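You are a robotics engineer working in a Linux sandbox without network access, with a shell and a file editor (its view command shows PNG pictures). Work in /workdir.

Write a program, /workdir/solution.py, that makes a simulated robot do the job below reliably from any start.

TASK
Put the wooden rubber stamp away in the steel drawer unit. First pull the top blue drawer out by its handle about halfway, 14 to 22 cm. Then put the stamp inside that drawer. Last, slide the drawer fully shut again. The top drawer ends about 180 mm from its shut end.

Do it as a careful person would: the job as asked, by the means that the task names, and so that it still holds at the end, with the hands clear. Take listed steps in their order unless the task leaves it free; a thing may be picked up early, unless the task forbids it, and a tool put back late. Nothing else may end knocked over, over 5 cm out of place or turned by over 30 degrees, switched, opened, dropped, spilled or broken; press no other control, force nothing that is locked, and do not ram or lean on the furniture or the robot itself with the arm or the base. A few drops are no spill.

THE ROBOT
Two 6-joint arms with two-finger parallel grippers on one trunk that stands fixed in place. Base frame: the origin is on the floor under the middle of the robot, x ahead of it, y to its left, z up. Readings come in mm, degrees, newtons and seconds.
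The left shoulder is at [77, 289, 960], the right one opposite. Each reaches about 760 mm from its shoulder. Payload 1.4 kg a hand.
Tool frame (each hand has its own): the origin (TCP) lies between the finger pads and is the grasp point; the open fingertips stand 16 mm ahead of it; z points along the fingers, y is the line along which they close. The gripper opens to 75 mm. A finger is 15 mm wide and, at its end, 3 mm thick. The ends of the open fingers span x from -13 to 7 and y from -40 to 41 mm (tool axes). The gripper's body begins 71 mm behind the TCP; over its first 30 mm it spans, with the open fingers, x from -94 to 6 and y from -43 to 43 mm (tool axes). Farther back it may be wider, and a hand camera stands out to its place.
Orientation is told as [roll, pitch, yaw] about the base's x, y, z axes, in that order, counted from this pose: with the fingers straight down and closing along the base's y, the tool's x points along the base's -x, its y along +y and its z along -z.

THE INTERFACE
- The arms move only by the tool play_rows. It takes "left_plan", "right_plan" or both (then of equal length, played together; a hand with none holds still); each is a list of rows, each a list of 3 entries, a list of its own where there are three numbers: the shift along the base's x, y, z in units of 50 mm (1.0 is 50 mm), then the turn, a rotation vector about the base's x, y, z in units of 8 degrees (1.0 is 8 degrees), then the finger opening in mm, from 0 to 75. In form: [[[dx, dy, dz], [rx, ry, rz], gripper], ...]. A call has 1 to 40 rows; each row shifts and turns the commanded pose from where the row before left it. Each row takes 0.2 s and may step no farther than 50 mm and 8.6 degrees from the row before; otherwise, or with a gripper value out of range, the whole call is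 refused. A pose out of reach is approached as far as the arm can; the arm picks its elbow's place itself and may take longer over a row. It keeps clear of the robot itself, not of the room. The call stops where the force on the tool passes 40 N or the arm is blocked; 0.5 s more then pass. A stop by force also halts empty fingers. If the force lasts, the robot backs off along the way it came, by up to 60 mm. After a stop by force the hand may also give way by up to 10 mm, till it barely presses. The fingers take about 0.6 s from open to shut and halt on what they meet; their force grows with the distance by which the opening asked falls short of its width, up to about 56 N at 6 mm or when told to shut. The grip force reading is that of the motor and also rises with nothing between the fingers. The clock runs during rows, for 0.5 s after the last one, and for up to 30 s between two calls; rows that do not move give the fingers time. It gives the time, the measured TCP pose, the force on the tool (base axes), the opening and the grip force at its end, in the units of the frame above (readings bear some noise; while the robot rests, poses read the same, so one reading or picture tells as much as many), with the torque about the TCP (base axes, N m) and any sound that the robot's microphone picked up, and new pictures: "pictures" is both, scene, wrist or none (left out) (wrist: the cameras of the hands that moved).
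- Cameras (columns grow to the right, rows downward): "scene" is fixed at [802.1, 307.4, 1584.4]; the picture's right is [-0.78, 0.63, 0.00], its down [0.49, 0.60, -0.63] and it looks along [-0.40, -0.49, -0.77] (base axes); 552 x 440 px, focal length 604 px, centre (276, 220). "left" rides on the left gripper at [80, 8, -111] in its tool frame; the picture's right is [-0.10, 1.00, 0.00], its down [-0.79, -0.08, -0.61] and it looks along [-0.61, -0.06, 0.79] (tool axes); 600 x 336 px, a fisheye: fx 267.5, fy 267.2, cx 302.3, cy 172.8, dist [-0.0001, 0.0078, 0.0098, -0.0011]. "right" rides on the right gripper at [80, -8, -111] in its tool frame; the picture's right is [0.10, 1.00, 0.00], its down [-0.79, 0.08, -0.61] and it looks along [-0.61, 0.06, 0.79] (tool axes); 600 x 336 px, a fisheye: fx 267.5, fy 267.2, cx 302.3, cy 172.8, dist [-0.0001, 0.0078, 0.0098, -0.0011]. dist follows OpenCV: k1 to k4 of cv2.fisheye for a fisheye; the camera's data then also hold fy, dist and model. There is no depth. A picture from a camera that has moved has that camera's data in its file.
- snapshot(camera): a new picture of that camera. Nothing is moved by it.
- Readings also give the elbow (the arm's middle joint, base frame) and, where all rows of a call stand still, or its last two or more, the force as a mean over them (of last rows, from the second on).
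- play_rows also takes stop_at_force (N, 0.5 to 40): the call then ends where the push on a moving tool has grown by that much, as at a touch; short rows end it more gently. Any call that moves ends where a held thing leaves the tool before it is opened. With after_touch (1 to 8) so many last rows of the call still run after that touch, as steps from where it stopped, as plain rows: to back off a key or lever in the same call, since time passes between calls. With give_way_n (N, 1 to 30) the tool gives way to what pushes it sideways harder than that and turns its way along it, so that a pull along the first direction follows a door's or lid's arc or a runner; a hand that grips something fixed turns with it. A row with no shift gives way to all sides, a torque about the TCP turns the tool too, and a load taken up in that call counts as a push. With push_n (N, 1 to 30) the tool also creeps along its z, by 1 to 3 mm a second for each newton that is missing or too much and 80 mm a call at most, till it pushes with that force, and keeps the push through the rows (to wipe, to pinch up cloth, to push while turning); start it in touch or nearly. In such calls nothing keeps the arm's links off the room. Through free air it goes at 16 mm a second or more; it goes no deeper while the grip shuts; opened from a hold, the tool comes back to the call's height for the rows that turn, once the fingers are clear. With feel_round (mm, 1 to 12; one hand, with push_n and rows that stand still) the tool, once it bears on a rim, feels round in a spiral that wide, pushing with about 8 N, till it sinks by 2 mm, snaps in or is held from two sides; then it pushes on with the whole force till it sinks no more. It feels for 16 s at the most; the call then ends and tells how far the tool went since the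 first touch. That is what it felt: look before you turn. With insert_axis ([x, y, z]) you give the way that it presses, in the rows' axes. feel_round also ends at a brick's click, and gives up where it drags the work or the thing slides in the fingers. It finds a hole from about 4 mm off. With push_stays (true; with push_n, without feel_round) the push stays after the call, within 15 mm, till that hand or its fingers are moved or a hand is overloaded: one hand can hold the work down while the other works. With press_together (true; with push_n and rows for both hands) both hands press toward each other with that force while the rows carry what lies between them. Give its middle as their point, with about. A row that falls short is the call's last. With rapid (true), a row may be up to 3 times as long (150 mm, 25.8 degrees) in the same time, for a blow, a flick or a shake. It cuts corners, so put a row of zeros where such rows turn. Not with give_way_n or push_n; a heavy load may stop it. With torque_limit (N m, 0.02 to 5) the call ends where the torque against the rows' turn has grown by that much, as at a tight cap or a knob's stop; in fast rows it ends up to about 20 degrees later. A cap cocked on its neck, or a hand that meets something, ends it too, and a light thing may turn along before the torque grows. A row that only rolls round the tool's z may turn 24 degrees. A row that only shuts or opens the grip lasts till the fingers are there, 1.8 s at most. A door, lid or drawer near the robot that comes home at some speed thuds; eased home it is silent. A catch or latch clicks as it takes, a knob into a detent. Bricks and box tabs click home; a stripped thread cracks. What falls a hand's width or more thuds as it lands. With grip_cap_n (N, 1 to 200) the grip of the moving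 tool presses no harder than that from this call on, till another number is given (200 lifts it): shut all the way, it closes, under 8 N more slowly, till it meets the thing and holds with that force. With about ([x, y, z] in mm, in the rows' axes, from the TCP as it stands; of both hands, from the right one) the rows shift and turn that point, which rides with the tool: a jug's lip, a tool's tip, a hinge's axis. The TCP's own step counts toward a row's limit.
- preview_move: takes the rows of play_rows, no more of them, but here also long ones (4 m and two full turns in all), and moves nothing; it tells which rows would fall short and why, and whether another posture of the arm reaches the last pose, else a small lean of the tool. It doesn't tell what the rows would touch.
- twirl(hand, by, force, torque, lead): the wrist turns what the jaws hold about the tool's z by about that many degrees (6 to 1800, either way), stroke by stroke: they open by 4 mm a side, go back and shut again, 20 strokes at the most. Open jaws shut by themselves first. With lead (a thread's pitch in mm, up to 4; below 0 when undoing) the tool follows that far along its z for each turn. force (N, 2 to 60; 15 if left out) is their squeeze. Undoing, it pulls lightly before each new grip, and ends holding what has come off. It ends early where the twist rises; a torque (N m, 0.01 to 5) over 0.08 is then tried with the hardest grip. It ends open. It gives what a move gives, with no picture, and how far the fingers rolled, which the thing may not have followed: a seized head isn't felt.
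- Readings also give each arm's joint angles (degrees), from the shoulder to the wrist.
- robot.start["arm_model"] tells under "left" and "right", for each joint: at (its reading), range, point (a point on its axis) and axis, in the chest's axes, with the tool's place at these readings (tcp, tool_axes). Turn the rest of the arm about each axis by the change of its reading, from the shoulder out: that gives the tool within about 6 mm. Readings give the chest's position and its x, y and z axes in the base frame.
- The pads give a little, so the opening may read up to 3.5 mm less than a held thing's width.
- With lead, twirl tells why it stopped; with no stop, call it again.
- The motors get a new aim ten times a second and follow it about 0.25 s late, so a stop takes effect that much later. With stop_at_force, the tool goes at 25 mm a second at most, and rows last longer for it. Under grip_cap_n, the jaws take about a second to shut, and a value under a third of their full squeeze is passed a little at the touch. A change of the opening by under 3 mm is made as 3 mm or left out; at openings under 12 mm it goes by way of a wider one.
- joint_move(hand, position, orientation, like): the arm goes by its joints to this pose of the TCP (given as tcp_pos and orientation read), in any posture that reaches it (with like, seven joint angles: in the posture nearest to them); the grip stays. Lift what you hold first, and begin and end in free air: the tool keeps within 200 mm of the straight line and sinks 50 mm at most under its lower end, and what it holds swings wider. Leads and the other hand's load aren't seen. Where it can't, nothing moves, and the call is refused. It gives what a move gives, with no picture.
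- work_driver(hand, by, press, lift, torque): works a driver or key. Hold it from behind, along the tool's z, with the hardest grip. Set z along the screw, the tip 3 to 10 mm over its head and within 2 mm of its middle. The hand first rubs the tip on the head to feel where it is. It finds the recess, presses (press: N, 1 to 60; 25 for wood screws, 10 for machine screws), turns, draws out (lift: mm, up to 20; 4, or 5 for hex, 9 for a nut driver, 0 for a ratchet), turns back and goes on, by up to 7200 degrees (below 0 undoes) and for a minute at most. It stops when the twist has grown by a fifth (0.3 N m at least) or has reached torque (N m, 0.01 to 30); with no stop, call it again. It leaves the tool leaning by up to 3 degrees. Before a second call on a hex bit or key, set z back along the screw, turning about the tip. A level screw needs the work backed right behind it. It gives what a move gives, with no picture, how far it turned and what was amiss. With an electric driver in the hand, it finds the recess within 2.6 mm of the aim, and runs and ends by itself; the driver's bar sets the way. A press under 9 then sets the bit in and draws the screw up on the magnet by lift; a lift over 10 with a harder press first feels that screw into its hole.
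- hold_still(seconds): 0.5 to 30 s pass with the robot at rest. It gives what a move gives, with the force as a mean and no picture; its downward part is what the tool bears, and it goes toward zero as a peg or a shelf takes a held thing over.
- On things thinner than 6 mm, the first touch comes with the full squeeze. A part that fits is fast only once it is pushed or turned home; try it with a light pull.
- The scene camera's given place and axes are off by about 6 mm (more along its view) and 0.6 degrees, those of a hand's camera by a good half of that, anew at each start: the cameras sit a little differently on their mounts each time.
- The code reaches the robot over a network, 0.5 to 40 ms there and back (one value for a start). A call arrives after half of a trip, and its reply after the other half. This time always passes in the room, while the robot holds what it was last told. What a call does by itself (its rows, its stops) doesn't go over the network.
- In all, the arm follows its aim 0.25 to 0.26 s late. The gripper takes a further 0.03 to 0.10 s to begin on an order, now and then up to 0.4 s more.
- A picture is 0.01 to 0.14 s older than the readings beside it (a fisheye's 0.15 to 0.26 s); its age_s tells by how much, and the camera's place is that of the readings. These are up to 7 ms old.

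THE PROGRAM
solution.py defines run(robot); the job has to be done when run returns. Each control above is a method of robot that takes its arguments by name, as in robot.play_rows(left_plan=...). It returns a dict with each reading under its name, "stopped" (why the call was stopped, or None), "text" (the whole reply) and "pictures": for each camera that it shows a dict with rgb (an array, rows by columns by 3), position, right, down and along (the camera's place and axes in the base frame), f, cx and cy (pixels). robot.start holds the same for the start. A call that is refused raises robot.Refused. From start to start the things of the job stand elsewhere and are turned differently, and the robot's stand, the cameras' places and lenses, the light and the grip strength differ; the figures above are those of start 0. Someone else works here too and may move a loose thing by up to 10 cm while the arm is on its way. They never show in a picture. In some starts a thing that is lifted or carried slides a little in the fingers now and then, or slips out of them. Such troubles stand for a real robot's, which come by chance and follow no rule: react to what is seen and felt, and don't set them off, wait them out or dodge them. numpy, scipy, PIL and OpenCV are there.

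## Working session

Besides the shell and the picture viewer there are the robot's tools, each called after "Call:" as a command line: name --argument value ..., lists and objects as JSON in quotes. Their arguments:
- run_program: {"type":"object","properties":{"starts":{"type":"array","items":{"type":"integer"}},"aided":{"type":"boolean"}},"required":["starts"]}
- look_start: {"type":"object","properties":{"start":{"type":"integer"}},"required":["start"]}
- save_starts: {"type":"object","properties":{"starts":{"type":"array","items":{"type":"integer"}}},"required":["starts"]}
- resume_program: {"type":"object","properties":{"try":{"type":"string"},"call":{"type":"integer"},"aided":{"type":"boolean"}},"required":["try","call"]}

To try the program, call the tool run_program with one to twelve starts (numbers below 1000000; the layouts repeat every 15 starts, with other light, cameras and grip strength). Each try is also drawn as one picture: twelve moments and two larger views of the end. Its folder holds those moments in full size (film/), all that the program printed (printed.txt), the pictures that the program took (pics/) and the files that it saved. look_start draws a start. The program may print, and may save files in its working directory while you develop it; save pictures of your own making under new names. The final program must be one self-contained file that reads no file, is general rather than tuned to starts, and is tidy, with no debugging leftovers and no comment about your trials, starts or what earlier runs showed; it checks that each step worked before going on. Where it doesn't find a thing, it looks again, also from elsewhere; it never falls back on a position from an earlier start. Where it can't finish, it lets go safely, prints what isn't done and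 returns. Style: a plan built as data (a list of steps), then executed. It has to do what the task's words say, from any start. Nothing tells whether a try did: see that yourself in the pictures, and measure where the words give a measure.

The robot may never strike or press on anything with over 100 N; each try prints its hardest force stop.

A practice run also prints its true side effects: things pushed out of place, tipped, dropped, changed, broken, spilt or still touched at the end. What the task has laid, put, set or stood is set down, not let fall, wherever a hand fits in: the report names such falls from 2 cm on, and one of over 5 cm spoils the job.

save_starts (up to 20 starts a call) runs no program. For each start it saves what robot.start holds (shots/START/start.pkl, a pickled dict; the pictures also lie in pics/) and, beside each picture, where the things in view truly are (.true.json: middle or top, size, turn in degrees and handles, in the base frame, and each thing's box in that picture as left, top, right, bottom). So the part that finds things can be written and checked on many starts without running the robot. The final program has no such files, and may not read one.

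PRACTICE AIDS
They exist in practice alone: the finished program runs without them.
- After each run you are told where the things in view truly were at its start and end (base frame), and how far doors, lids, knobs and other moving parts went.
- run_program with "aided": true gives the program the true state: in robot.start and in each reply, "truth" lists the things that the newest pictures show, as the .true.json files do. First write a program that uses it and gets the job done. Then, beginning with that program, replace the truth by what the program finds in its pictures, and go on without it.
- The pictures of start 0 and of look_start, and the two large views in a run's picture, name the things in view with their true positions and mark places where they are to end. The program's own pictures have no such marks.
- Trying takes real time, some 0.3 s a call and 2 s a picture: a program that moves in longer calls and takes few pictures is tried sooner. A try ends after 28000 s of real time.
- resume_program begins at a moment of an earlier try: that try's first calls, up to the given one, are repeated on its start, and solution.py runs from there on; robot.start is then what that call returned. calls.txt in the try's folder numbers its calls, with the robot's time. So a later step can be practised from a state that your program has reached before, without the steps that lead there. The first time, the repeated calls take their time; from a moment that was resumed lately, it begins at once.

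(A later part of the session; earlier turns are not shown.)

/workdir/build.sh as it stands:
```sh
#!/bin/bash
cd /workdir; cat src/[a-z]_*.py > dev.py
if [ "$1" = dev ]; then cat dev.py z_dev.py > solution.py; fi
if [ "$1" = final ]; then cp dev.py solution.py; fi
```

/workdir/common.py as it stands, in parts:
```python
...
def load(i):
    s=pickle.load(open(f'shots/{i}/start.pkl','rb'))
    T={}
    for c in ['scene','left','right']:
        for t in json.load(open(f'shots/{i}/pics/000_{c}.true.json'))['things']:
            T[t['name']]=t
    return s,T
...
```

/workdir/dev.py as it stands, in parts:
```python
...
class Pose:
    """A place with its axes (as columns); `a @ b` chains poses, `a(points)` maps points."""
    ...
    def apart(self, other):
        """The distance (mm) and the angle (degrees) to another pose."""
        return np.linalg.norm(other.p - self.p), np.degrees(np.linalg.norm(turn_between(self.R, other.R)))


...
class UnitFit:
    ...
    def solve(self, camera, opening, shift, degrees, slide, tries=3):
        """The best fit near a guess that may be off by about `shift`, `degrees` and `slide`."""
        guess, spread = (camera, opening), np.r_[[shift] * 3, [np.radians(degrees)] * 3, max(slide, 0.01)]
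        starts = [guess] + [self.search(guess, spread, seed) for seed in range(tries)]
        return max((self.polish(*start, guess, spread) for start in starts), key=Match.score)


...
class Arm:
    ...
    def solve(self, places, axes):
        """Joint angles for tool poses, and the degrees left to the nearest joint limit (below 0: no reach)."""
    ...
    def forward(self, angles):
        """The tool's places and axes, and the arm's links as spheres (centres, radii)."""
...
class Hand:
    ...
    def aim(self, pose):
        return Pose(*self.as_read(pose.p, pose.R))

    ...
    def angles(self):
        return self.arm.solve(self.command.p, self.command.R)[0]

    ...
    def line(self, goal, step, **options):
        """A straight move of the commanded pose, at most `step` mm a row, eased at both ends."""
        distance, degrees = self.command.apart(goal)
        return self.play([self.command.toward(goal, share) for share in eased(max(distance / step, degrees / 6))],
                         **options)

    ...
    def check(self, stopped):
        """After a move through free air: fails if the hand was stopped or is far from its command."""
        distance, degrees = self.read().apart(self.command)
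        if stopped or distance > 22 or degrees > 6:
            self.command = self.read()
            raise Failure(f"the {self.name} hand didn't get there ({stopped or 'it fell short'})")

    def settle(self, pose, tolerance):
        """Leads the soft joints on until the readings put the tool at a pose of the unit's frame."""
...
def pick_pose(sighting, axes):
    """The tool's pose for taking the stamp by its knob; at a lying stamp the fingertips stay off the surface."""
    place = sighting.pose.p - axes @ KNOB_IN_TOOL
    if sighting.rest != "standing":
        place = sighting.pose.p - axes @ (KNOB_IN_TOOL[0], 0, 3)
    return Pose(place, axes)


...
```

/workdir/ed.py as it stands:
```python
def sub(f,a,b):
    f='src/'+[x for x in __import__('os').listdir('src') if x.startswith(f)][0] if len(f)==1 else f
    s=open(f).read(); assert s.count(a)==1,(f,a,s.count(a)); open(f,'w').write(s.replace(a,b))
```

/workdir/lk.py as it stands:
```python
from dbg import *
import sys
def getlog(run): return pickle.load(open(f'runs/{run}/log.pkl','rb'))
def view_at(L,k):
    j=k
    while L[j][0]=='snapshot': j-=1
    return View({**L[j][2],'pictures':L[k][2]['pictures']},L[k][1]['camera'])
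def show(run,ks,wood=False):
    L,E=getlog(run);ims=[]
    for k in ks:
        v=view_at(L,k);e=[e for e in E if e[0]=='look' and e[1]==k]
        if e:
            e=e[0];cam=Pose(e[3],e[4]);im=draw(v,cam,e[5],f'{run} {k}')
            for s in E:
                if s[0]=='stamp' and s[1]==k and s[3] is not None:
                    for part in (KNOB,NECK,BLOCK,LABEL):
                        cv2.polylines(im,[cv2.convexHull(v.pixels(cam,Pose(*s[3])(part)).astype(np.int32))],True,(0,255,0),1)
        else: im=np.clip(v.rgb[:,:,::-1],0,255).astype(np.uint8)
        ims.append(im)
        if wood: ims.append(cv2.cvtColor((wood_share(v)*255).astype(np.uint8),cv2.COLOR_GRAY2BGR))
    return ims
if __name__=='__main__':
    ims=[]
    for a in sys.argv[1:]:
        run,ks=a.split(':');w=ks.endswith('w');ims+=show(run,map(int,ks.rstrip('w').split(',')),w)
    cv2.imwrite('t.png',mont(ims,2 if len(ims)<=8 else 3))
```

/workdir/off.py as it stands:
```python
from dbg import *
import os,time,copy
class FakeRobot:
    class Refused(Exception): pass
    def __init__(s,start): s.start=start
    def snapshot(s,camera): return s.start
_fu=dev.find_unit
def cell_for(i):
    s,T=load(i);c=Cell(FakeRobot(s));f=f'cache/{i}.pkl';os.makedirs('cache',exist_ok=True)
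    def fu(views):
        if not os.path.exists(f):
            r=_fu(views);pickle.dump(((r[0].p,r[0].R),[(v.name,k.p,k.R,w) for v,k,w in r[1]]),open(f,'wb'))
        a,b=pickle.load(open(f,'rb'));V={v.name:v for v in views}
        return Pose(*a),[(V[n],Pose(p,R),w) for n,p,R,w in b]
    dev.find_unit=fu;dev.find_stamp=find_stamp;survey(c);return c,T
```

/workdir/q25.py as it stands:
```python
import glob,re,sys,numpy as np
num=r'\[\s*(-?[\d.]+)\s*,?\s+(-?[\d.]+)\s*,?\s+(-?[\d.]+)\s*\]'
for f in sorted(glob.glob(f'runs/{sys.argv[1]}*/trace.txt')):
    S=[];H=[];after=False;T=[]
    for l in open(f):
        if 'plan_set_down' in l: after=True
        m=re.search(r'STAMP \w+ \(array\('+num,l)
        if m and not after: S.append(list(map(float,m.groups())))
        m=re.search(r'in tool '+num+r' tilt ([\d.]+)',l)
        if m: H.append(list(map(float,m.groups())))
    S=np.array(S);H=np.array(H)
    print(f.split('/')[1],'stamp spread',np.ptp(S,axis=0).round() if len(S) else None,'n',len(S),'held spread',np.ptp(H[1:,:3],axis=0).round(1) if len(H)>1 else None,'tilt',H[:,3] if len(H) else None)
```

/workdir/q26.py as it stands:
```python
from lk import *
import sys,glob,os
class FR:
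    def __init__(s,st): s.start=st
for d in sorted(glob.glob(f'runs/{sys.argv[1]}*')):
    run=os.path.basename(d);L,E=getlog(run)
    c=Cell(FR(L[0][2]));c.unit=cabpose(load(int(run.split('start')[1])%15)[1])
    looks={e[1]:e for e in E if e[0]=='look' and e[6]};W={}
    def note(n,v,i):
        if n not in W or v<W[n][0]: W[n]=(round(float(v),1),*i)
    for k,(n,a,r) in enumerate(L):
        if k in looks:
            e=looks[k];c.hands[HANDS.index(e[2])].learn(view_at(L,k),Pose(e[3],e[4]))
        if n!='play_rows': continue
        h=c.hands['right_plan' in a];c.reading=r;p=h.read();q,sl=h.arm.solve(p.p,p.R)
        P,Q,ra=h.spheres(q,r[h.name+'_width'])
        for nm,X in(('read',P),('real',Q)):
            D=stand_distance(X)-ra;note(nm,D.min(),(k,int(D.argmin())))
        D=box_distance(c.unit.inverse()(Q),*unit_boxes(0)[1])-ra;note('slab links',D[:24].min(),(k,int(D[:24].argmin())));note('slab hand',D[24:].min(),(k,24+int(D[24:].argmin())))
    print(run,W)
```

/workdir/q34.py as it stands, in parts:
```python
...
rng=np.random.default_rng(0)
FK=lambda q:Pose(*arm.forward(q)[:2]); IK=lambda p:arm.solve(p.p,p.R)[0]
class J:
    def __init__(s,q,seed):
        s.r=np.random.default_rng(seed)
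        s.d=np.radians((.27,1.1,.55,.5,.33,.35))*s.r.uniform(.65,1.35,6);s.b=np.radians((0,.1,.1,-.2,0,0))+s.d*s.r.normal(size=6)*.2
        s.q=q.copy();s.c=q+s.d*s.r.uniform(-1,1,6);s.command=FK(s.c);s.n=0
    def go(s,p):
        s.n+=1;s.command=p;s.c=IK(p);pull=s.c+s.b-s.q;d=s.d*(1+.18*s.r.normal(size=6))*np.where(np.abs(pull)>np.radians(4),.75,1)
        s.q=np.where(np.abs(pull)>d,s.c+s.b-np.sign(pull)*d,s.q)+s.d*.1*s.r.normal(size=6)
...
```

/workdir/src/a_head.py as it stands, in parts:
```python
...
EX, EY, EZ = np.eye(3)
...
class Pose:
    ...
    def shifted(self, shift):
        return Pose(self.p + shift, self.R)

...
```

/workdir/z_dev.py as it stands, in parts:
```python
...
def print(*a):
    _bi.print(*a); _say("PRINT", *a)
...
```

```bash
cd /workdir && cp -r src src_before_settle && python - <<'E'
from ed import sub
sub('h','''        """Leads the soft joints on until the readings put the tool at a pose of the unit's frame."""
        goal = self.aim(pose)
        for _ in range(4):
            read = self.read()
            distance, degrees = read.apart(goal)
            if distance < tolerance and degrees < 2:
                return
            lead = self.command.p - read.p - 0.2 * (goal.p - read.p) * (distance < 12)
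            lead *= min(1, 11 / (np.linalg.norm(lead) + 1e-9))
            self.check(self.line(Pose(goal.p + lead, goal.R), 14))
''','''        """Leads each joint on against its friction, to a pose of the unit's frame; gives the distance that is left."""
        goal = self.aim(pose)
        wanted = self.arm.solve(goal.p, goal.R)[0]
        for allowed in tolerance + np.arange(0, 2, 0.5):
            read = self.read()
            if np.all(np.less(read.apart(goal), (allowed, 2))):
                break
            actual, commanded = self.arm.solve(read.p, read.R)[0], self.angles()
            way = np.sign(wanted - actual)
            lead = way * np.clip(way * (commanded - actual), JOINT_LAG, 2.5 * JOINT_LAG)
            commanded = np.where(np.abs(wanted - actual) > np.radians(0.15), wanted + lead, commanded)
            self.check(self.line(Pose(*self.arm.forward(commanded)[:2]), 14))
        return self.read().apart(goal)[0]
''')
sub('a','''# Clearances.
''','''JOINT_LAG = np.radians((0.2, 0.8, 0.4, 0.4, 0.25, 0.25))     # friction holds each joint at least this far back

# Clearances.
''')
sub('k','''    hand.settle(pick_pose(cell.stamp, axes), 2.5)
    return hand
''','''    return hand if hand.settle(pick_pose(cell.stamp, axes), 2.5) < 8 else None
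''')
sub('k','''with a look before each stage; None if the stamp is no longer there."""''','''with a look before each stage; None if the knob isn't between the fingers."""''')
E
./build.sh dev; awk 'length>120' dev.py; OMP_NUM_THREADS=1 python sim.py 0 1 2 3 4 5 6 7 8 9 10 11 12 13 14 2>&1 | cut -c1-260
```

```text
0 [0 0] standing None OK op 176 t 127 cpu 8 [ 27. 130. 607.] {}
1 [0 0] standing None OK op 180 t 128 cpu 8 [ 44. 120. 607.] {('open', 'unit'): (8, (2, 29, [191.0, -0.0, 628.0])), ('shut', 'unit'): (7, (2, 49, [175.0, 1.0, 627.0]))}
2 [0 0] standing None OK op 177 t 125 cpu 6 [ 42. 129. 607.] {('open', 'unit'): (11, (2, 32, [-4.0, 1.0, 636.0]))}
3 [0 0] standing None OK op 176 t 131 cpu 5 [ 42. 130. 607.] {}
4 [0 0] standing None OK op 177 t 130 cpu 4 [  42. -130.  607.] {}
stow: the stamp couldn't be gripped
5 [0 0] standing None FAIL stow op 178 t 117 cpu 4 [-167.   13.  807.] {}
stow: the stamp couldn't be gripped
6 [0 0] standing None FAIL stow op 160 t 126 cpu 11 [-103.  121.  807.] {('open', 'unit'): (2, (2, 37, [171.0, 4.0, 655.0]))}
stow: the stamp couldn't be gripped
7 [0 0] standing None FAIL stow op 176 t 112 cpu 4 [-127.   57.  807.] {('open', 'unit'): (11, (2, 44, [-5.0, -1.0, 636.0]))}
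8 [0 0] standing None OK op 177 t 131 cpu 6 [  42. -130.  607.] {}
stow: the stamp couldn't be gripped
9 [0 0] standing None FAIL stow op 177 t 122 cpu 5 [-292.   79.  807.] {}
10 [0 0] standing None OK op 177 t 125 cpu 7 [ 57. 130. 607.] {('shut', 'stand'): (13, 'right')}
11 [0 0] standing None OK op 177 t 129 cpu 6 [ 42. -80. 607.] {}
12 [0 0] standing None OK op 178 t 132 cpu 4 [ 43. 130. 607.] {('open', 'unit'): (5, (2, 42, [-3.0, 0.0, 635.0])), ('shut', 'unit'): (10, (2, 33, [184.0, -34.0, 627.0]))}
13 [0 0] standing None OK op 180 t 121 cpu 7 [ 27. 120. 607.] {('open', 'unit'): (9, (2, 42, [191.0, 0.0, 628.0])), ('shut', 'unit'): (7, (2, 47, [185.0, 0.0, 627.0]))}
14 [0 0] standing None OK op 176 t 125 cpu 7 [ 57. 110. 607.] {('open', 'unit'): (11, (2, 44, [-5.0, -1.0, 636.0]))}
```

```bash
cd /workdir && cat > q35.py <<'E'
import pickle,numpy as np,collections
rows=pickle.load(open('jl.pkl','rb'))
np.set_printoptions(precision=2,suppress=True,linewidth=200)
by=collections.defaultdict(list)
for r in rows:
    if 0<r['dp']<130 and r['ph'] in('plan_pick','plan_carry','plan_set_down','plan_view') and np.abs(r['lag']).max()<2.8: by[r['run'],r['h']].append(r)
for k,R in by.items():
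    if len(R)<8: continue
    out=[]
    for j in range(5):
        s=[-np.sign(r['dr'][j])*r['lag'][j] for r in R if abs(r['dr'][j])>.5]
        out.append(np.median(s) if s else np.nan)
    print(k,len(R),np.array(out))
E
python q35.py
python - <<'E'
s=open('/workdir/q34.py').read()
i=s.index('def mk(')
s=s[:i].replace("s.r.uniform(.65,1.35,6)","s.r.uniform(.7,1.3,6)*SC")+'''
def mk(fr,decay,mode):
    F=np.radians((.27,1.1,.55,.5,.33,.35))*fr
    def new(h,goal,tol):
        wanted=IK(goal)
        for i in range(4):
            read=h.read();distance,degrees=read.apart(goal)
            if distance<tol+.5*i and degrees<2: return
            actual,commanded=IK(read),IK(h.command);way=np.sign(wanted-actual)
            lag=np.abs(commanded-actual) if mode else way*(commanded-actual)
            lead=way*np.clip(lag,F*decay**i,np.radians((.5,2,1,1,.6,.6)))
            h.go(FK(np.where(np.abs(wanted-actual)>np.radians(.15),wanted+lead,commanded)))
    return new
for name,f in [('old',old)]+[(f'{fr} {d} {m}',mk(fr,d,m)) for fr,d,m in ((.75,1,0),(.75,.6,0),(.75,.6,1),(.6,.6,1),(.5,1,1),(.3,1,1),(0,1,1))]:
    out=[]
    for SC in (0,.5,1,1.5):
        er=[];ns=[];rng=np.random.default_rng(1)
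        for i,q in enumerate(Q):
            h=J(q,i);goal=h.read().shifted(rng.normal(size=3)*3-36*(i%2)*EZ)
            if arm.solve(goal.p,goal.R)[1]<3: continue
            f(h,goal,2.5);er.append(h.read().apart(goal)[0]);ns.append(h.n)
        out+=[np.round(np.percentile(er,(50,90,99)),1),round(np.mean(ns),2)]
    print(name,*out)
'''
open('/workdir/q34.py','w').write(s)
E
OMP_NUM_THREADS=1 python q34.py
```

```text
('015_start376963', 'right') 19 [ nan 0.3  0.39 0.53 0.66]
('015_start556787', 'left') 19 [0.37 0.9  0.9  0.16 0.37]
('015_start654156', 'right') 20 [0.26 0.53 0.22 0.46 0.32]
('015_start684700', 'right') 19 [ 0.16  0.37 -0.02  0.32  0.39]
('015_start724994', 'right') 19 [0.1  0.48 0.35 0.61 0.14]
('015_start776847', 'right') 20 [0.27 0.54 0.28 0.18 0.34]
('015_start778821', 'right') 20 [0.26 0.77 0.28 0.24 0.42]
('015_start834811', 'right') 17 [0.16 0.43 0.39 0.17 0.34]
('015_start883388', 'right') 17 [-0.23 -0.19  0.14  0.52 -0.01]
('015_start968126', 'right') 15 [0.44 0.48 0.13 0.15 0.48]
('015_start989220', 'right') 19 [0.04 0.35 0.56 0.12 0.1 ]
('016_start300000', 'right') 28 [0.26 0.62 0.38 0.25 0.43]
('016_start300001', 'right') 19 [0.22 0.35 0.31 0.54 0.02]
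('016_start300002', 'left') 17 [0.23 0.5  0.13 0.04 0.34]
('016_start300004', 'right') 13 [0.13 0.38 0.37 0.26 0.55]
('016_start300006', 'right') 20 [0.15 0.61 0.3  0.35 0.33]
('016_start300008', 'right') 22 [0.08 0.48 0.14 0.27 0.29]
('016_start300011', 'right') 15 [0.36 0.55 0.41 0.3  0.36]
('016_start300012', 'right') 20 [0.39 0.5  0.32 0.09 0.42]
('016_start300013', 'right') 17 [0.2  0.6  0.26 0.51  nan]
('016_start300016', 'right') 16 [0.18 0.6  0.46 0.32 0.17]
('022_start300005', 'right') 18 [ 0.28  0.56  0.36 -0.04  0.18]
('022_start300009', 'right') 16 [0.21 0.44 0.04 0.51 0.25]
('022_start300021', 'right') 19 [0.29 0.7  0.31 0.39 0.02]
('022_start300028', 'right') 18 [0.21 0.33 0.17 0.23 0.3 ]
('022_start300031', 'right') 17 [ 0.07  0.62  0.53 -0.07  0.28]
('022_start300036', 'right') 23 [0.17 0.6  0.38 0.17 0.32]
('022_start300051', 'right') 19 [ 0.2   0.75  0.4  -0.11  0.35]
('022_start300066', 'right') 18 [0.15 0.68 0.36 0.62 0.57]
('022_start300096', 'right') 22 [0.23 0.53 0.37 0.13 0.25]
old [1.2 1.8 2.3] 0.95 [1.6 2.4 4.3] 1.99 [ 1.9  5.  12.2] 2.81 [ 2.5  8.6 19.3] 3.21
0.75 1 0 [4.4 8.6 9.7] 3.43 [2.  2.9 3.9] 1.57 [1.7 2.8 3.8] 1.49 [2.2 3.8 7.3] 2.01
0.75 0.6 0 [2.3 3.2 3.4] 2.17 [1.8 2.8 3.3] 1.51 [1.7 2.8 4.8] 1.57 [2.2 4.3 8.1] 2.03
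0.75 0.6 1 [2.3 3.2 3.4] 2.17 [1.8 2.8 3.3] 1.51 [1.8 2.8 4. ] 1.57 [2.2 3.9 7.4] 2.01
0.6 0.6 1 [1.7 2.9 3.4] 2.05 [1.8 2.8 3.3] 1.31 [1.9 3.  6. ] 1.54 [2.2 3.9 7.3] 2.03
0.5 1 1 [2.6 5.6 7.5] 2.23 [1.6 2.5 3.1] 1.18 [1.9 3.  5.3] 1.57 [2.2 3.6 7.4] 2.05
0.3 1 1 [2.6 3.  3.2] 1.46 [1.4 2.5 3. ] 1.13 [1.9 3.  5.3] 1.67 [2.2 3.8 7.8] 2.11
0 1 1 [1.2 1.6 2.3] 0.95 [1.5 2.5 3.3] 1.25 [1.9 3.  5.2] 1.76 [2.2 3.8 8.1] 2.13
```

```bash
cd /workdir && python - <<'E'
from ed import sub
sub('h','''            way = np.sign(wanted - actual)
            lead = way * np.clip(way * (commanded - actual), JOINT_LAG, 2.5 * JOINT_LAG)
''','''            lead = np.sign(wanted - actual) * np.minimum(np.abs(commanded - actual), JOINT_LAG)
''')
sub('a','''JOINT_LAG = np.radians((0.2, 0.8, 0.4, 0.4, 0.25, 0.25))     # friction holds each joint at least this far back
''','''JOINT_LAG = np.radians((0.5, 1.6, 1.0, 1.0, 0.6, 0.6))      # the most by which friction holds each joint back
''')
E
./build.sh dev; awk 'length>120' dev.py; OMP_NUM_THREADS=1 python sim.py 0 1 2 3 4 5 6 7 8 9 10 11 12 13 14 2>&1 | cut -c1-260; head -30 sim2.py
```

```text
0 [0 0] standing None OK op 179 t 109 cpu 7 [ 43. 130. 607.] {}
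1 [0 0] standing None OK op 180 t 108 cpu 8 [ 44. 120. 607.] {('open', 'unit'): (8, (2, 29, [191.0, -0.0, 628.0])), ('shut', 'unit'): (6, (2, 49, [186.0, 1.0, 627.0]))}
2 [0 0] standing None OK op 179 t 106 cpu 6 [ 43. 130. 607.] {('shut', 'stand'): (15, 'left')}
3 [0 0] standing None OK op 179 t 106 cpu 5 [ 43. 130. 607.] {('shut', 'unit'): (10, (2, 45, [185.0, -35.0, 627.0]))}
4 [0 0] standing None OK op 179 t 102 cpu 4 [  43. -130.  607.] {}
5 [0 0] standing None OK op 179 t 111 cpu 3 [ 43. 130. 607.] {('shut', 'unit'): (10, (2, 49, [185.0, -35.0, 627.0]))}
6 [0 0] standing None OK op 160 t 110 cpu 8 [ 34. 140. 607.] {('open', 'unit'): (2, (2, 37, [171.0, 4.0, 655.0])), ('shut', 'stand'): (12, 'right'), ('shut', 'unit'): (-5, (2, 45, [160.0, 0.0, 629.0]))}
7 [0 0] standing None OK op 179 t 106 cpu 6 [ 43. 130. 607.] {}
8 [0 0] standing None OK op 179 t 111 cpu 6 [ 43. 130. 607.] {}
9 [0 0] standing None OK op 179 t 109 cpu 8 [ 43. 130. 607.] {}
10 [0 0] standing None OK op 179 t 107 cpu 7 [ 43. 130. 607.] {('shut', 'stand'): (11, 'right')}
11 [0 0] standing None OK op 179 t 101 cpu 6 [ 43. -70. 607.] {}
12 [0 0] standing None OK op 179 t 114 cpu 4 [ 27. 130. 607.] {('open', 'unit'): (9, (2, 42, [-2.0, 1.0, 630.0])), ('shut', 'unit'): (10, (2, 33, [185.0, -34.0, 627.0]))}
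13 [0 0] standing None OK op 180 t 104 cpu 7 [ 28. 120. 607.] {('open', 'unit'): (9, (2, 42, [191.0, 0.0, 628.0])), ('shut', 'unit'): (8, (2, 49, [185.0, 0.0, 627.0]))}
14 [0 0] standing None OK op 179 t 107 cpu 7 [ 59. 120. 607.] {}
from sim import *
rng=np.random.default_rng(int(sys.argv[1]));mode=sys.argv[2]
for n in range(int(sys.argv[3])):
    i=int(rng.integers(15));c,T=cell_for(i);B=c.clutter.boxes()
    while True:
        m=rng.normal(size=2);m*=rng.uniform(40,100)/np.linalg.norm(m);p=c.stamp.pose.p+(*m,0)
        if p[0]<SLAB_FRONT-30 and abs(p[1])<195 and all(box_distance(np.array([p[0],p[1],760]),*b)>25 for b in B): break
    try:
        if mode=='move': simulate(i,m,'standing',int(rng.integers(360)))
        if mode=='lie': simulate(i,m,'on its side',int(rng.integers(360)))
    except Exception as e:
        import traceback;print(i,m,traceback.format_exc()[-600:])
```

Call:
run_program --starts '[300000,410016,420006,430018,440011,450002,460009,470005,480007,490002,500018,510014]'

```text
start 300000: the program ran to its end; ended at 167 s after 89 calls; force stops 0; side effects: none; picture: runs/024_start300000/film.png
truly, at the start (base frame, mm): top drawer middle [528.0, -203.0, 593.0], slid to 0.0 (shut 0.0, open 360.0); rubber stamp middle [583.0, -106.0, 784.0], turned -62.0 degrees; red reject tray middle [678.0, -411.0, 780.0], turned -135.0 degrees; spray bottle trigger middle [783.0, -268.0, 970.0], turned to -0.0 degrees (shut 0.0, open 20.0)
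truly, at the end (base frame, mm): top drawer middle [528.0, -203.0, 593.0], slid to -0.0 (shut 0.0, open 360.0); rubber stamp middle [415.0, -251.0, 584.0], turned -49.0 degrees; red reject tray middle [678.0, -411.0, 780.0], turned -135.0 degrees
truly, parts that move: top drawer slides from 0 (shut) to 360 (open) mm: 0 at the start, 0 to 180.9 on the way, -0 at the end; spray bottle trigger turns from 0 (shut) to 20 (open) degrees: -0 at the start, -0 to -0 on the way, -0 at the end; middle drawer slides from 0 (shut) to 360 (open) mm: 0 at the start, 0 to 0 on the way, 0 at the end; kitchen scale tare button slides from 0 (shut) to 2 (open) mm: -0 at the start, -0 to -0 on the way, -0 at the end
The stamp is in the top drawer, and the drawer is shut.

start 410016: the program ran to its end; ended at 194 s after 108 calls; force stops 0; side effects: none; picture: runs/024_start410016/film.png
truly, at the start (base frame, mm): top drawer middle [567.0, 80.0, 593.0], slid to 0.0 (shut 0.0, open 360.0); rubber stamp middle [491.0, -40.0, 784.0], turned 155.0 degrees; spray bottle trigger middle [693.0, 255.0, 970.0], turned to -0.0 degrees (shut 0.0, open 20.0)
truly, at the end (base frame, mm): top drawer middle [567.0, 80.0, 593.0], slid to -0.0 (shut 0.0, open 360.0); rubber stamp middle [521.0, -44.0, 584.0], turned -175.0 degrees
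truly, parts that move: top drawer slides from 0 (shut) to 360 (open) mm: 0 at the start, 0 to 160.7 on the way, -0 at the end; spray bottle trigger turns from 0 (shut) to 20 (open) degrees: -0 at the start, -0 to -0 on the way, -0 at the end; middle drawer slides from 0 (shut) to 360 (open) mm: 0 at the start, 0 to 0 on the way, 0 at the end
slide the drawer shut: the right hand didn't get there (it fell short)
slide the drawer shut: the right hand didn't get there (it fell short)
The stamp is in the top drawer, and the drawer is shut.

start 420006: the program ran to its end; ended at 161 s after 90 calls; force stops 0; side effects: none; picture: runs/024_start420006/film.png
truly, at the start (base frame, mm): top drawer middle [567.0, 80.0, 593.0], slid to 0.0 (shut 0.0, open 360.0); rubber stamp middle [491.0, -40.0, 784.0], turned 155.0 degrees; spray bottle trigger middle [693.0, 255.0, 970.0], turned to -0.0 degrees (shut 0.0, open 20.0)
truly, at the end (base frame, mm): top drawer middle [567.0, 80.0, 593.0], slid to -0.0 (shut 0.0, open 360.0); spray bottle trigger middle [693.0, 255.0, 970.0], turned to -0.0 degrees (shut 0.0, open 20.0)
truly, parts that move: top drawer slides from 0 (shut) to 360 (open) mm: 0 at the start, 0 to 163.6 on the way, -0 at the end; spray bottle trigger turns from 0 (shut) to 20 (open) degrees: -0 at the start, -0 to -0 on the way, -0 at the end; middle drawer slides from 0 (shut) to 360 (open) mm: 0 at the start, 0 to 0 on the way, 0 at the end
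The stamp is in the top drawer, and the drawer is shut.

start 430018: the program ran to its end; ended at 150 s after 89 calls; force stops 0; side effects: none; picture: runs/024_start430018/film.png
truly, at the start (base frame, mm): top drawer middle [617.0, -70.0, 593.0], slid to 0.0 (shut 0.0, open 360.0); rubber stamp middle [621.0, -100.0, 784.0], turned -95.0 degrees
truly, at the end (base frame, mm): top drawer middle [617.0, -70.0, 593.0], slid to -0.0 (shut 0.0, open 360.0)
truly, parts that move: top drawer slides from 0 (shut) to 360 (open) mm: 0 at the start, 0 to 176.8 on the way, -0 at the end; middle drawer slides from 0 (shut) to 360 (open) mm: 0 at the start, 0 to 0 on the way, 0 at the end; spray bottle trigger turns from 0 (shut) to 20 (open) degrees: -0 at the start, -0 to -0 on the way, -0 at the end; kitchen scale tare button slides from 0 (shut) to 2 (open) mm: -0 at the start, -0 to -0 on the way, -0 at the end
The stamp is in the top drawer, and the drawer is shut.

start 440011: the program ran to its end; ended at 157 s after 92 calls; force stops 0; side effects: none; picture: runs/024_start440011/film.png
truly, at the start (base frame, mm): top drawer middle [617.0, 30.0, 593.0], slid to 0.0 (shut 0.0, open 360.0); rubber stamp middle [584.0, -84.0, 784.0], turned 114.0 degrees; spray bottle trigger middle [737.0, 205.0, 970.0], turned to -0.0 degrees (shut 0.0, open 20.0)
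truly, at the end (base frame, mm): top drawer middle [617.0, 30.0, 593.0], slid to -0.0 (shut 0.0, open 360.0)
truly, parts that move: top drawer slides from 0 (shut) to 360 (open) mm: 0 at the start, 0 to 177.4 on the way, -0 at the end; spray bottle trigger turns from 0 (shut) to 20 (open) degrees: -0 at the start, -0 to -0 on the way, -0 at the end; middle drawer slides from 0 (shut) to 360 (open) mm: 0 at the start, 0 to 0 on the way, 0 at the end
The stamp is in the top drawer, and the drawer is shut.

start 450002: the program ran to its end; ended at 152 s after 83 calls; force stops 0; side effects: none; picture: runs/024_start450002/film.png
truly, at the start (base frame, mm): top drawer middle [556.0, 104.0, 593.0], slid to 0.0 (shut 0.0, open 360.0); rubber stamp middle [622.0, 197.0, 784.0], turned -60.0 degrees; kitchen scale tare button middle [416.0, 480.0, 769.0], slid to -0.0 (shut 0.0, open 2.0); spray bottle trigger middle [623.0, 418.0, 970.0], turned to -0.0 degrees (shut 0.0, open 20.0); spray bottle middle [649.0, 444.0, 880.0], turned 45.0 degrees; kitchen scale middle [438.0, 580.0, 759.0], turned -45.0 degrees
truly, at the end (base frame, mm): top drawer middle [556.0, 104.0, 593.0], slid to -0.0 (shut 0.0, open 360.0); rubber stamp middle [615.0, -17.0, 584.0], turned -106.0 degrees; kitchen scale tare button middle [416.0, 480.0, 769.0], slid to -0.0 (shut 0.0, open 2.0); kitchen scale middle [438.0, 580.0, 759.0], turned -45.0 degrees; spray bottle trigger middle [623.0, 418.0, 970.0], turned to -0.0 degrees (shut 0.0, open 20.0); ink pad middle [322.0, 710.0, 758.0], turned -45.0 degrees; spray bottle middle [649.0, 444.0, 880.0], turned 45.0 degrees; belt stop button middle [568.0, 723.0, 813.0], slid to -0.0 (shut 0.0, open 4.0); belt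 speed dial middle [621.0, 686.0, 819.0], turned to 0.0 degrees (shut 0.0, open 180.0)
truly, parts that move: top drawer slides from 0 (shut) to 360 (open) mm: 0 at the start, 0 to 180.6 on the way, -0 at the end; kitchen scale tare button slides from 0 (shut) to 2 (open) mm: -0 at the start, -0 to -0 on the way, -0 at the end; spray bottle trigger turns from 0 (shut) to 20 (open) degrees: -0 at the start, -0 to -0 on the way, -0 at the end; belt stop button slides from 0 (shut) to 4 (open) mm: -0 at the start, -0 to -0 on the way, -0 at the end; belt start button slides from 0 (shut) to 4 (open) mm: -0 at the start, -0 to -0 on the way, -0 at the end; belt speed dial turns from 0 (shut) to 180 (open) degrees: 0 at the start, 0 to 0 on the way, 0 at the end; middle drawer slides from 0 (shut) to 360 (open) mm: 0 at the start, 0 to 0 on the way, 0 at the end
The stamp is in the top drawer, and the drawer is shut.

start 460009: the program ran to its end; ended at 146 s after 81 calls; force stops 0; side effects: none; picture: runs/024_start460009/film.png
truly, at the start (base frame, mm): top drawer middle [280.0, -417.0, 593.0], slid to 0.0 (shut 0.0, open 360.0); rubber stamp middle [316.0, -353.0, 784.0], turned -91.0 degrees; spray bottle trigger middle [372.0, -643.0, 970.0], turned to -0.0 degrees (shut 0.0, open 20.0); spray bottle middle [372.0, -679.0, 880.0], turned -90.0 degrees; red reject tray middle [197.0, -670.0, 780.0], turned -180.0 degrees
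truly, at the end (base frame, mm): top drawer middle [280.0, -417.0, 593.0], slid to -0.0 (shut 0.0, open 360.0); rubber stamp middle [341.0, -376.0, 596.0], turned -61.0 degrees; spray bottle trigger middle [372.0, -643.0, 970.0], turned to -0.0 degrees (shut 0.0, open 20.0); spray bottle middle [372.0, -679.0, 880.0], turned -90.0 degrees; red reject tray middle [197.0, -670.0, 780.0], turned -180.0 degrees
truly, parts that move: top drawer slides from 0 (shut) to 360 (open) mm: 0 at the start, 0 to 182.1 on the way, -0 at the end; spray bottle trigger turns from 0 (shut) to 20 (open) degrees: -0 at the start, -0 to -0 on the way, -0 at the end; middle drawer slides from 0 (shut) to 360 (open) mm: 0 at the start, 0 to 0 on the way, 0 at the end
The stamp is in the top drawer, and the drawer is shut.

start 470005: the program ran to its end; ended at 161 s after 83 calls; force stops 0; side effects: none; picture: runs/024_start470005/film.png
truly, at the start (base frame, mm): top drawer middle [528.0, -132.0, 593.0], slid to 0.0 (shut 0.0, open 360.0); rubber stamp middle [381.0, -121.0, 784.0], turned -124.0 degrees; red reject tray middle [658.0, -361.0, 780.0], turned -135.0 degrees; spray bottle trigger middle [762.0, -218.0, 970.0], turned to -0.0 degrees (shut 0.0, open 20.0)
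truly, at the end (base frame, mm): top drawer middle [528.0, -132.0, 593.0], slid to -0.0 (shut 0.0, open 360.0); rubber stamp middle [414.0, -184.0, 584.0], turned -123.0 degrees; red reject tray middle [658.0, -361.0, 780.0], turned -135.0 degrees
truly, parts that move: top drawer slides from 0 (shut) to 360 (open) mm: 0 at the start, 0 to 182.3 on the way, -0 at the end; spray bottle trigger turns from 0 (shut) to 20 (open) degrees: -0 at the start, -0 to -0 on the way, -0 at the end; middle drawer slides from 0 (shut) to 360 (open) mm: 0 at the start, 0 to 0 on the way, 0 at the end
The stamp is in the top drawer, and the drawer is shut.

start 480007: the program ran to its end; ended at 153 s after 83 calls; force stops 0; side effects: none; picture: runs/024_start480007/film.png
truly, at the start (base frame, mm): top drawer middle [563.0, -167.0, 593.0], slid to 0.0 (shut 0.0, open 360.0); rubber stamp middle [485.0, -170.0, 784.0], turned 28.0 degrees
truly, at the end (base frame, mm): top drawer middle [563.0, -167.0, 593.0], slid to -0.0 (shut 0.0, open 360.0); rubber stamp middle [448.0, -220.0, 584.0], turned 57.0 degrees
truly, parts that move: top drawer slides from 0 (shut) to 360 (open) mm: 0 at the start, 0 to 181 on the way, -0 at the end; middle drawer slides from 0 (shut) to 360 (open) mm: 0 at the start, 0 to 0 on the way, 0 at the end; spray bottle trigger turns from 0 (shut) to 20 (open) degrees: -0 at the start, -0 to -0 on the way, -0 at the end
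The stamp is in the top drawer, and the drawer is shut.

start 490002: the program ran to its end; ended at 158 s after 82 calls; force stops 0; side effects: none; picture: runs/024_start490002/film.png
truly, at the start (base frame, mm): top drawer middle [493.0, -167.0, 593.0], slid to 0.0 (shut 0.0, open 360.0); rubber stamp middle [349.0, -171.0, 784.0], turned -17.0 degrees; red reject tray middle [607.0, -412.0, 780.0], turned -135.0 degrees; spray bottle trigger middle [711.0, -269.0, 970.0], turned to -0.0 degrees (shut 0.0, open 20.0); spray bottle middle [737.0, -295.0, 880.0], turned -45.0 degrees
truly, at the end (base frame, mm): top drawer middle [493.0, -167.0, 593.0], slid to -0.0 (shut 0.0, open 360.0); red reject tray middle [607.0, -412.0, 780.0], turned -135.0 degrees; spray bottle trigger middle [711.0, -269.0, 970.0], turned to -0.0 degrees (shut 0.0, open 20.0)
truly, parts that move: top drawer slides from 0 (shut) to 360 (open) mm: 0 at the start, 0 to 181.6 on the way, -0 at the end; spray bottle trigger turns from 0 (shut) to 20 (open) degrees: -0 at the start, -0 to -0 on the way, -0 at the end; middle drawer slides from 0 (shut) to 360 (open) mm: 0 at the start, 0 to 0 on the way, 0 at the end
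The stamp is in the top drawer, and the drawer is shut.

start 500018: the program ran to its end; ended at 163 s after 86 calls; force stops 0; side effects: none; picture: runs/024_start500018/film.png
truly, at the start (base frame, mm): top drawer middle [528.0, -203.0, 593.0], slid to 0.0 (shut 0.0, open 360.0); rubber stamp middle [619.0, -179.0, 784.0], turned 143.0 degrees
truly, at the end (base frame, mm): top drawer middle [528.0, -203.0, 593.0], slid to -0.0 (shut 0.0, open 360.0); rubber stamp middle [424.0, -277.0, 584.0], turned -65.0 degrees
truly, parts that move: top drawer slides from 0 (shut) to 360 (open) mm: 0 at the start, 0 to 181.4 on the way, -0 at the end; middle drawer slides from 0 (shut) to 360 (open) mm: 0 at the start, 0 to 0 on the way, 0 at the end; spray bottle trigger turns from 0 (shut) to 20 (open) degrees: -0 at the start, -0 to -0 on the way, -0 at the end; kitchen scale tare button slides from 0 (shut) to 2 (open) mm: -0 at the start, -0 to -0 on the way, -0 at the end
The stamp is in the top drawer, and the drawer is shut.

start 510014: the program ran to its end; ended at 152 s after 84 calls; force stops 0; side effects: none; picture: runs/024_start510014/film.png
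truly, at the start (base frame, mm): top drawer middle [563.0, -167.0, 593.0], slid to 0.0 (shut 0.0, open 360.0); rubber stamp middle [634.0, -151.0, 784.0], turned 86.0 degrees; red reject tray middle [723.0, -327.0, 780.0], turned -135.0 degrees
truly, at the end (base frame, mm): top drawer middle [563.0, -167.0, 593.0], slid to -0.0 (shut 0.0, open 360.0); rubber stamp middle [449.0, -212.0, 584.0], turned 141.0 degrees
truly, parts that move: top drawer slides from 0 (shut) to 360 (open) mm: 0 at the start, 0 to 182.4 on the way, -0 at the end; middle drawer slides from 0 (shut) to 360 (open) mm: 0 at the start, 0 to 0 on the way, 0 at the end; spray bottle trigger turns from 0 (shut) to 20 (open) degrees: -0 at the start, -0 to -0 on the way, -0 at the end
The stamp is in the top drawer, and the drawer is shut.
```

```bash
cd /workdir && sed -n '/plan_push/,$p' runs/024_start410016/trace.txt | cut -c1-220; grep -c -E "leant|thud" runs/024*/trace.txt; OMP_NUM_THREADS=1 python q25.py 024; OMP_NUM_THREADS=1 python q26.py 024; grep "LOOK.*False" runs/024*/trace.txt | cut -c1-200
```

```text
  plan_push ['right', 1.0, -6.0, 10.0, 35.0, 25.6, 0.0] 0.3s
  route 2.0s
74 r t123.3 at [173.9  21.  705.3] lag [-4.6 -2.3  5. ] 0.8d F [-0.   1.8  1.5] w 0.0 op None  
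75 r t124.0 at [173.9  21.  705.2] lag [-4.6 -2.3  4.9] 0.8d F [0.1 1.7 1.2] w 0.0 op None  
  LOOK 76 True n56 s0.61 m0.69 op 161.1 true None shift [-8.  12.7  9.4] twist [ 3.8  5.8 -2.9] 1.0s
  plan_push ['right', 1.0, -8.0, 10.0, 35.0, 27.8, 0.0] 0.0s
77 r t126.9 at [182.2  30.  669.4] lag [-0.9 -3.6  6.9] 0.9d F [ 2.2 -0.6  3.5] w 0.0 op None  
78 r t127.6 at [182.2  30.  669.5] lag [-0.9 -3.6  7. ] 0.9d F [ 1.  -0.1  2.6] w 0.0 op None  
  LOOK 79 True n35 s0.57 m0.57 op 162.0 true None shift [-9.7 14.1  4.4] twist [ 4.1  6.1 -2.8] 0.6s
  plan_push ['right', 1.0, -8.0, 10.0, 35.0, 27.8, 0.0] 0.0s
80 r t129.8 at [182.7  28.2 661.2] lag [-13.1 -10.2  34.8] 2.7d F [-1.   0.9 14.3] w 0.0 op None  
PRINT slide the drawer shut: the right hand didn't get there (it fell short)
81 r t130.6 at [182.6  28.2 661.2] lag [-0.1 -0.   0. ] 0.0d F [-2.4 -1.1 13.4] w 0.0 op None  
82 r t131.7 at [182.2  28.5 662.8] lag [  2.1   4.7 -21.5] 0.4d F [-2.9 -5.7  4.8] w 0.0 op None  
83 r t132.5 at [182.2  28.5 662.8] lag [  2.1   4.7 -21.5] 0.4d F [-2.8 -4.5  4.6] w 0.0 op None  
  LOOK 84 False n37 s0.59 m0.59 op 162.0 true None shift [-9.7 14.1  4.4] twist [ 4.1  6.1 -2.8] 1.7s
  plan_view ['right', (array([ 37.4,  98.5, 880. ]), 'z', [0.0, 0.0, -1.0], 'x', [0.17, 0.98, 0.0])] 0.0s
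  route 2.0s
85 r t139.1 at [ 52.  110.5 841.2] lag [ 14.7  12.  -38.8] 2.9d F [-5.  -6.8 -1.6] w 0.0 op None  
PRINT slide the drawer shut: the right hand didn't get there (it fell short)
86 r t139.9 at [ 52.1 110.7 841. ] lag [ 0.1  0.2 -0.2] 0.1d F [-3.  -3.9 -1.2] w 0.0 op None  
  plan_push ['right', 1.0, -8.0, 0.0, 0.0, 27.8, 0.0] 0.3s
  route 0.0s
87 r t142.3 at [167.   -3.3 768.3] lag [-5.5 -3.3 11.6] 1.6d F [-0.3  0.4  1.1] w 0.0 op None  
88 r t143.0 at [167.1  -3.2 768.3] lag [-5.4 -3.2 11.6] 1.6d F [-0.6  0.1  1.7] w 0.0 op None  
  LOOK 89 True n56 s0.55 m0.43 op 162.7 true None shift [-6.5 14.6 -4.7] twist [ 4.7  2.7 -3.2] 0.7s
  plan_push ['right', 1.0, -10.0, 0.0, 0.0, 30.0, 0.0] 0.0s
90 r t145.6 at [178.7   2.3 702.1] lag [-4.4 -3.7 10.6] 1.2d F [0.5 3.8 1.3] w 0.0 op None  
91 r t146.3 at [178.6   2.2 702.2] lag [-4.5 -3.8 10.7] 1.2d F [0.2 2.3 2. ] w 0.0 op None  
  LOOK 92 True n36 s0.48 m0.46 op 163.9 true None shift [-8.3 15.1 -1.2] twist [ 5.2  2.7 -2.4] 0.7s
  plan_push ['right', 1.0, -10.0, 0.0, 0.0, 30.0, 0.0] 0.0s
93 r t148.6 at [188.8  -0.8 667.4] lag [-6.1 -4.8  9. ] 1.4d F [-0.2  0.1  1.4] w 0.0 op None  
94 r t149.3 at [188.8  -0.7 667.4] lag [-6.1 -4.7  9. ] 1.4d F [-1.   0.4  1.9] w 0.0 op None  
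  LOOK 95 True n45 s0.56 m0.56 op 164.1 true None shift [-8.7 16.5 -0.7] twist [ 4.1  5.3 -2.9] 0.6s
  plan_push ['right', 1.0, -8.0, 0.0, 0.0, 27.8, 0.0] 0.0s
96 r t151.6 at [192.3   2.8 631.7] lag [-6.  -2.7  7.8] 1.2d F [3.  8.7 3.9] w 0.0 op None  
97 r t152.3 at [191.2  -0.6 633.4] lag [-5.7 -3.3  8.2] 1.3d F [1.8 4.3 2.8] w 0.0 op None  
98 r t156.1 at [ 37.6  -0.3 626.2] lag [15.5 -0.3  3.5] 3.3d F [6.4 6.8 4.3] w 0.0 op None  
99 r t157.6 at [ 24.6  -0.4 626.3] lag [17.1 -0.4  3.6] 3.2d F [7.4 6.8 4.1] w 0.0 op None  
100 r t163.2 at [ 17.7  -0.2 626.1] lag [18.2 -0.2  3.4] 3.2d F [6.1 5.4 3.9] w 0.0 op None  
101 r t168.7 at [ 10.4  -0.2 626.1] lag [18.9 -0.2  3.4] 3.0d F [7.3 6.3 4.3] w 0.0 op None  
102 r t174.3 at [  5.6  -0.3 625.9] lag [22.1 -0.3  3.2] 3.3d F [7.1 4.9 3.8] w 0.0 op None  
103 r t179.8 at [  4.9   0.1 625.8] lag [29.4  0.1  3.1] 4.5d F [9.  6.5 7.1] w 0.0 op None  
104 r t181.9 at [ 24.    3.3 625.5] lag [ 5.1  3.2 -5.3] 1.1d F [-4.  -5.2 -3.7] w 0.0 op None  
105 r t183.5 at [ 46.4   3.7 664. ] lag [ 2.8  0.7 -3.6] 0.3d F [-2.3 -4.1 -3.7] w 0.0 op None  
106 r t184.2 at [ 46.4   3.8 663.9] lag [ 2.8  0.8 -3.7] 0.3d F [-2.5 -3.8 -2.1] w 0.0 op None  
  LOOK 107 True n160 s0.73 m0.85 op -2.2 true None shift [-10.3  15.3  -2.4] twist [ 3.1 -0.6 -2.7] 1.7s
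  route 1.9s
108 r t193.7 at [  64.2  542.  1020.2] lag [ 0.9 -0.7  3.7] 0.8d F [-3.9  1.5  1.1] w 0.0 op None  
PRINT The stamp is in the top drawer, and the drawer is shut.
runs/024_start300000/trace.txt:0
runs/024_start410016/trace.txt:0
runs/024_start420006/trace.txt:0
runs/024_start430018/trace.txt:0
runs/024_start440011/trace.txt:0
runs/024_start450002/trace.txt:1
runs/024_start460009/trace.txt:0
runs/024_start470005/trace.txt:0
runs/024_start480007/trace.txt:0
runs/024_start490002/trace.txt:0
runs/024_start500018/trace.txt:1
runs/024_start510014/trace.txt:1
024_start300000 stamp spread [0. 7. 4.] n 4 held spread [2.6 0.6 3.2] tilt [3.2 2.6 2.  4.4 6.9]
024_start410016 stamp spread [3. 3. 3.] n 4 held spread [0.9 0.5 2.8] tilt [0.  0.4 3.9 3.1 0.9]
024_start420006 stamp spread [5. 9. 5.] n 4 held spread [1.3 0.4 2.8] tilt [0.  0.9 3.5 3.9 1.8]
024_start430018 stamp spread [7. 8. 2.] n 4 held spread [0.5 0.1 0.6] tilt [0.  1.5 1.  2.1 1.6]
024_start440011 stamp spread [1. 3. 3.] n 4 held spread [2.8 1.4 3.8] tilt [0.7 0.7 5.5 5.3 2.8]
024_start450002 stamp spread [2. 2. 4.] n 4 held spread [1.1 1.1 1.2] tilt [1.  1.5 1.2 1.4 1.8]
024_start460009 stamp spread [0. 3. 1.] n 4 held spread [1.  0.8 0.3] tilt [0.  0.9 2.8 2.  0.9]
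024_start470005 stamp spread [5. 1. 1.] n 4 held spread [0.4 0.  1.1] tilt [1.  0.7 1.2 2.2 1.9]
024_start480007 stamp spread [3. 5. 4.] n 4 held spread [1.  0.3 2.6] tilt [0.7 2.5 2.4 1.9 2.2]
024_start490002 stamp spread [2. 5. 2.] n 4 held spread [1.4 0.5 1.3] tilt [2.3 2.5 2.5 2.6 1.9]
024_start500018 stamp spread [4. 1. 2.] n 4 held spread [3.7 3.3 2.9] tilt [1.  1.  1.5 1.9 1.2]
024_start510014 stamp spread [20.  6.  4.] n 5 held spread [0.9 0.4 1.2] tilt [8.3 9.7 2.7 8.1 8.9]
024_start300000 {'read': (12.1, 63, 24), 'real': (19.3, 46, 24), 'slab links': (26.9, 14, 16), 'slab hand': (24.3, 84, 46)}
024_start410016 {'read': (11.7, 26, 9), 'real': (5.8, 26, 9), 'slab links': (26.6, 69, 16), 'slab hand': (17.4, 15, 37)}
024_start420006 {'read': (6.2, 74, 37), 'real': (3.9, 24, 9), 'slab links': (27.5, 65, 16), 'slab hand': (15.7, 15, 37)}
024_start430018 {'read': (16.9, 26, 11), 'real': (14.2, 26, 11), 'slab links': (25.0, 84, 16), 'slab hand': (31.1, 14, 42)}
024_start440011 {'read': (12.6, 26, 9), 'real': (13.3, 26, 9), 'slab links': (36.6, 63, 16), 'slab hand': (29.0, 15, 37)}
024_start450002 {'read': (27.1, 68, 24), 'real': (11.2, 20, 8), 'slab links': (27.4, 78, 17), 'slab hand': (28.9, 49, 33)}
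024_start460009 {'read': (20.7, 6, 24), 'real': (20.7, 6, 24), 'slab links': (40.5, 51, 21), 'slab hand': (19.6, 48, 24)}
024_start470005 {'read': (18.6, 64, 24), 'real': (9.9, 65, 24), 'slab links': (42.5, 15, 16), 'slab hand': (27.9, 78, 46)}
024_start480007 {'read': (20.5, 20, 9), 'real': (13.1, 20, 9), 'slab links': (47.3, 52, 23), 'slab hand': (33.9, 52, 50)}
024_start490002 {'read': (13.9, 20, 8), 'real': (20.6, 20, 8), 'slab links': (26.1, 77, 16), 'slab hand': (28.2, 77, 35)}
024_start500018 {'read': (21.9, 70, 24), 'real': (24.3, 67, 24), 'slab links': (21.2, 55, 15), 'slab hand': (18.6, 61, 24)}
024_start510014 {'read': (24.3, 68, 24), 'real': (22.2, 67, 24), 'slab links': (17.9, 60, 20), 'slab hand': (23.5, 56, 50)}
runs/024_start410016/trace.txt:  LOOK 21 False n34 s0.40 m0.44 op 89.7 true None shift [ 2.8 -6.3  2.7] twist [1.5 1.4 2.6] 2.0s
runs/024_start410016/trace.txt:  LOOK 84 False n37 s0.59 m0.59 op 162.0 true None shift [-9.7 14.1  4.4] twist [ 4.1  6.1 -2.8] 1.7s
runs/024_start450002/trace.txt:  LOOK 28 False n9 s0.33 m0.00 op 182.5 true None shift [-1.1  0.9  0.7] twist [1.1 0.8 0. ] 0.9s
runs/024_start450002/trace.txt:  LOOK 32 False n8 s0.33 m0.00 op 182.5 true None shift [-1.1  0.9  0.7] twist [1.1 0.8 0. ] 0.8s
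runs/024_start450002/trace.txt:  LOOK 35 False n11 s0.38 m0.00 op 182.5 true None shift [-1.1  0.9  0.7] twist [1.1 0.8 0. ] 0.9s
runs/024_start450002/trace.txt:  LOOK 40 False n10 s0.35 m0.00 op 182.5 true None shift [-1.1  0.9  0.7] twist [1.1 0.8 0. ] 0.8s
runs/024_start450002/trace.txt:  LOOK 51 False n17 s0.86 m0.81 op 182.5 true None shift [-7.2  2.5 -0. ] twist [ 0.4  0.2 -0.2] 0.5s
```

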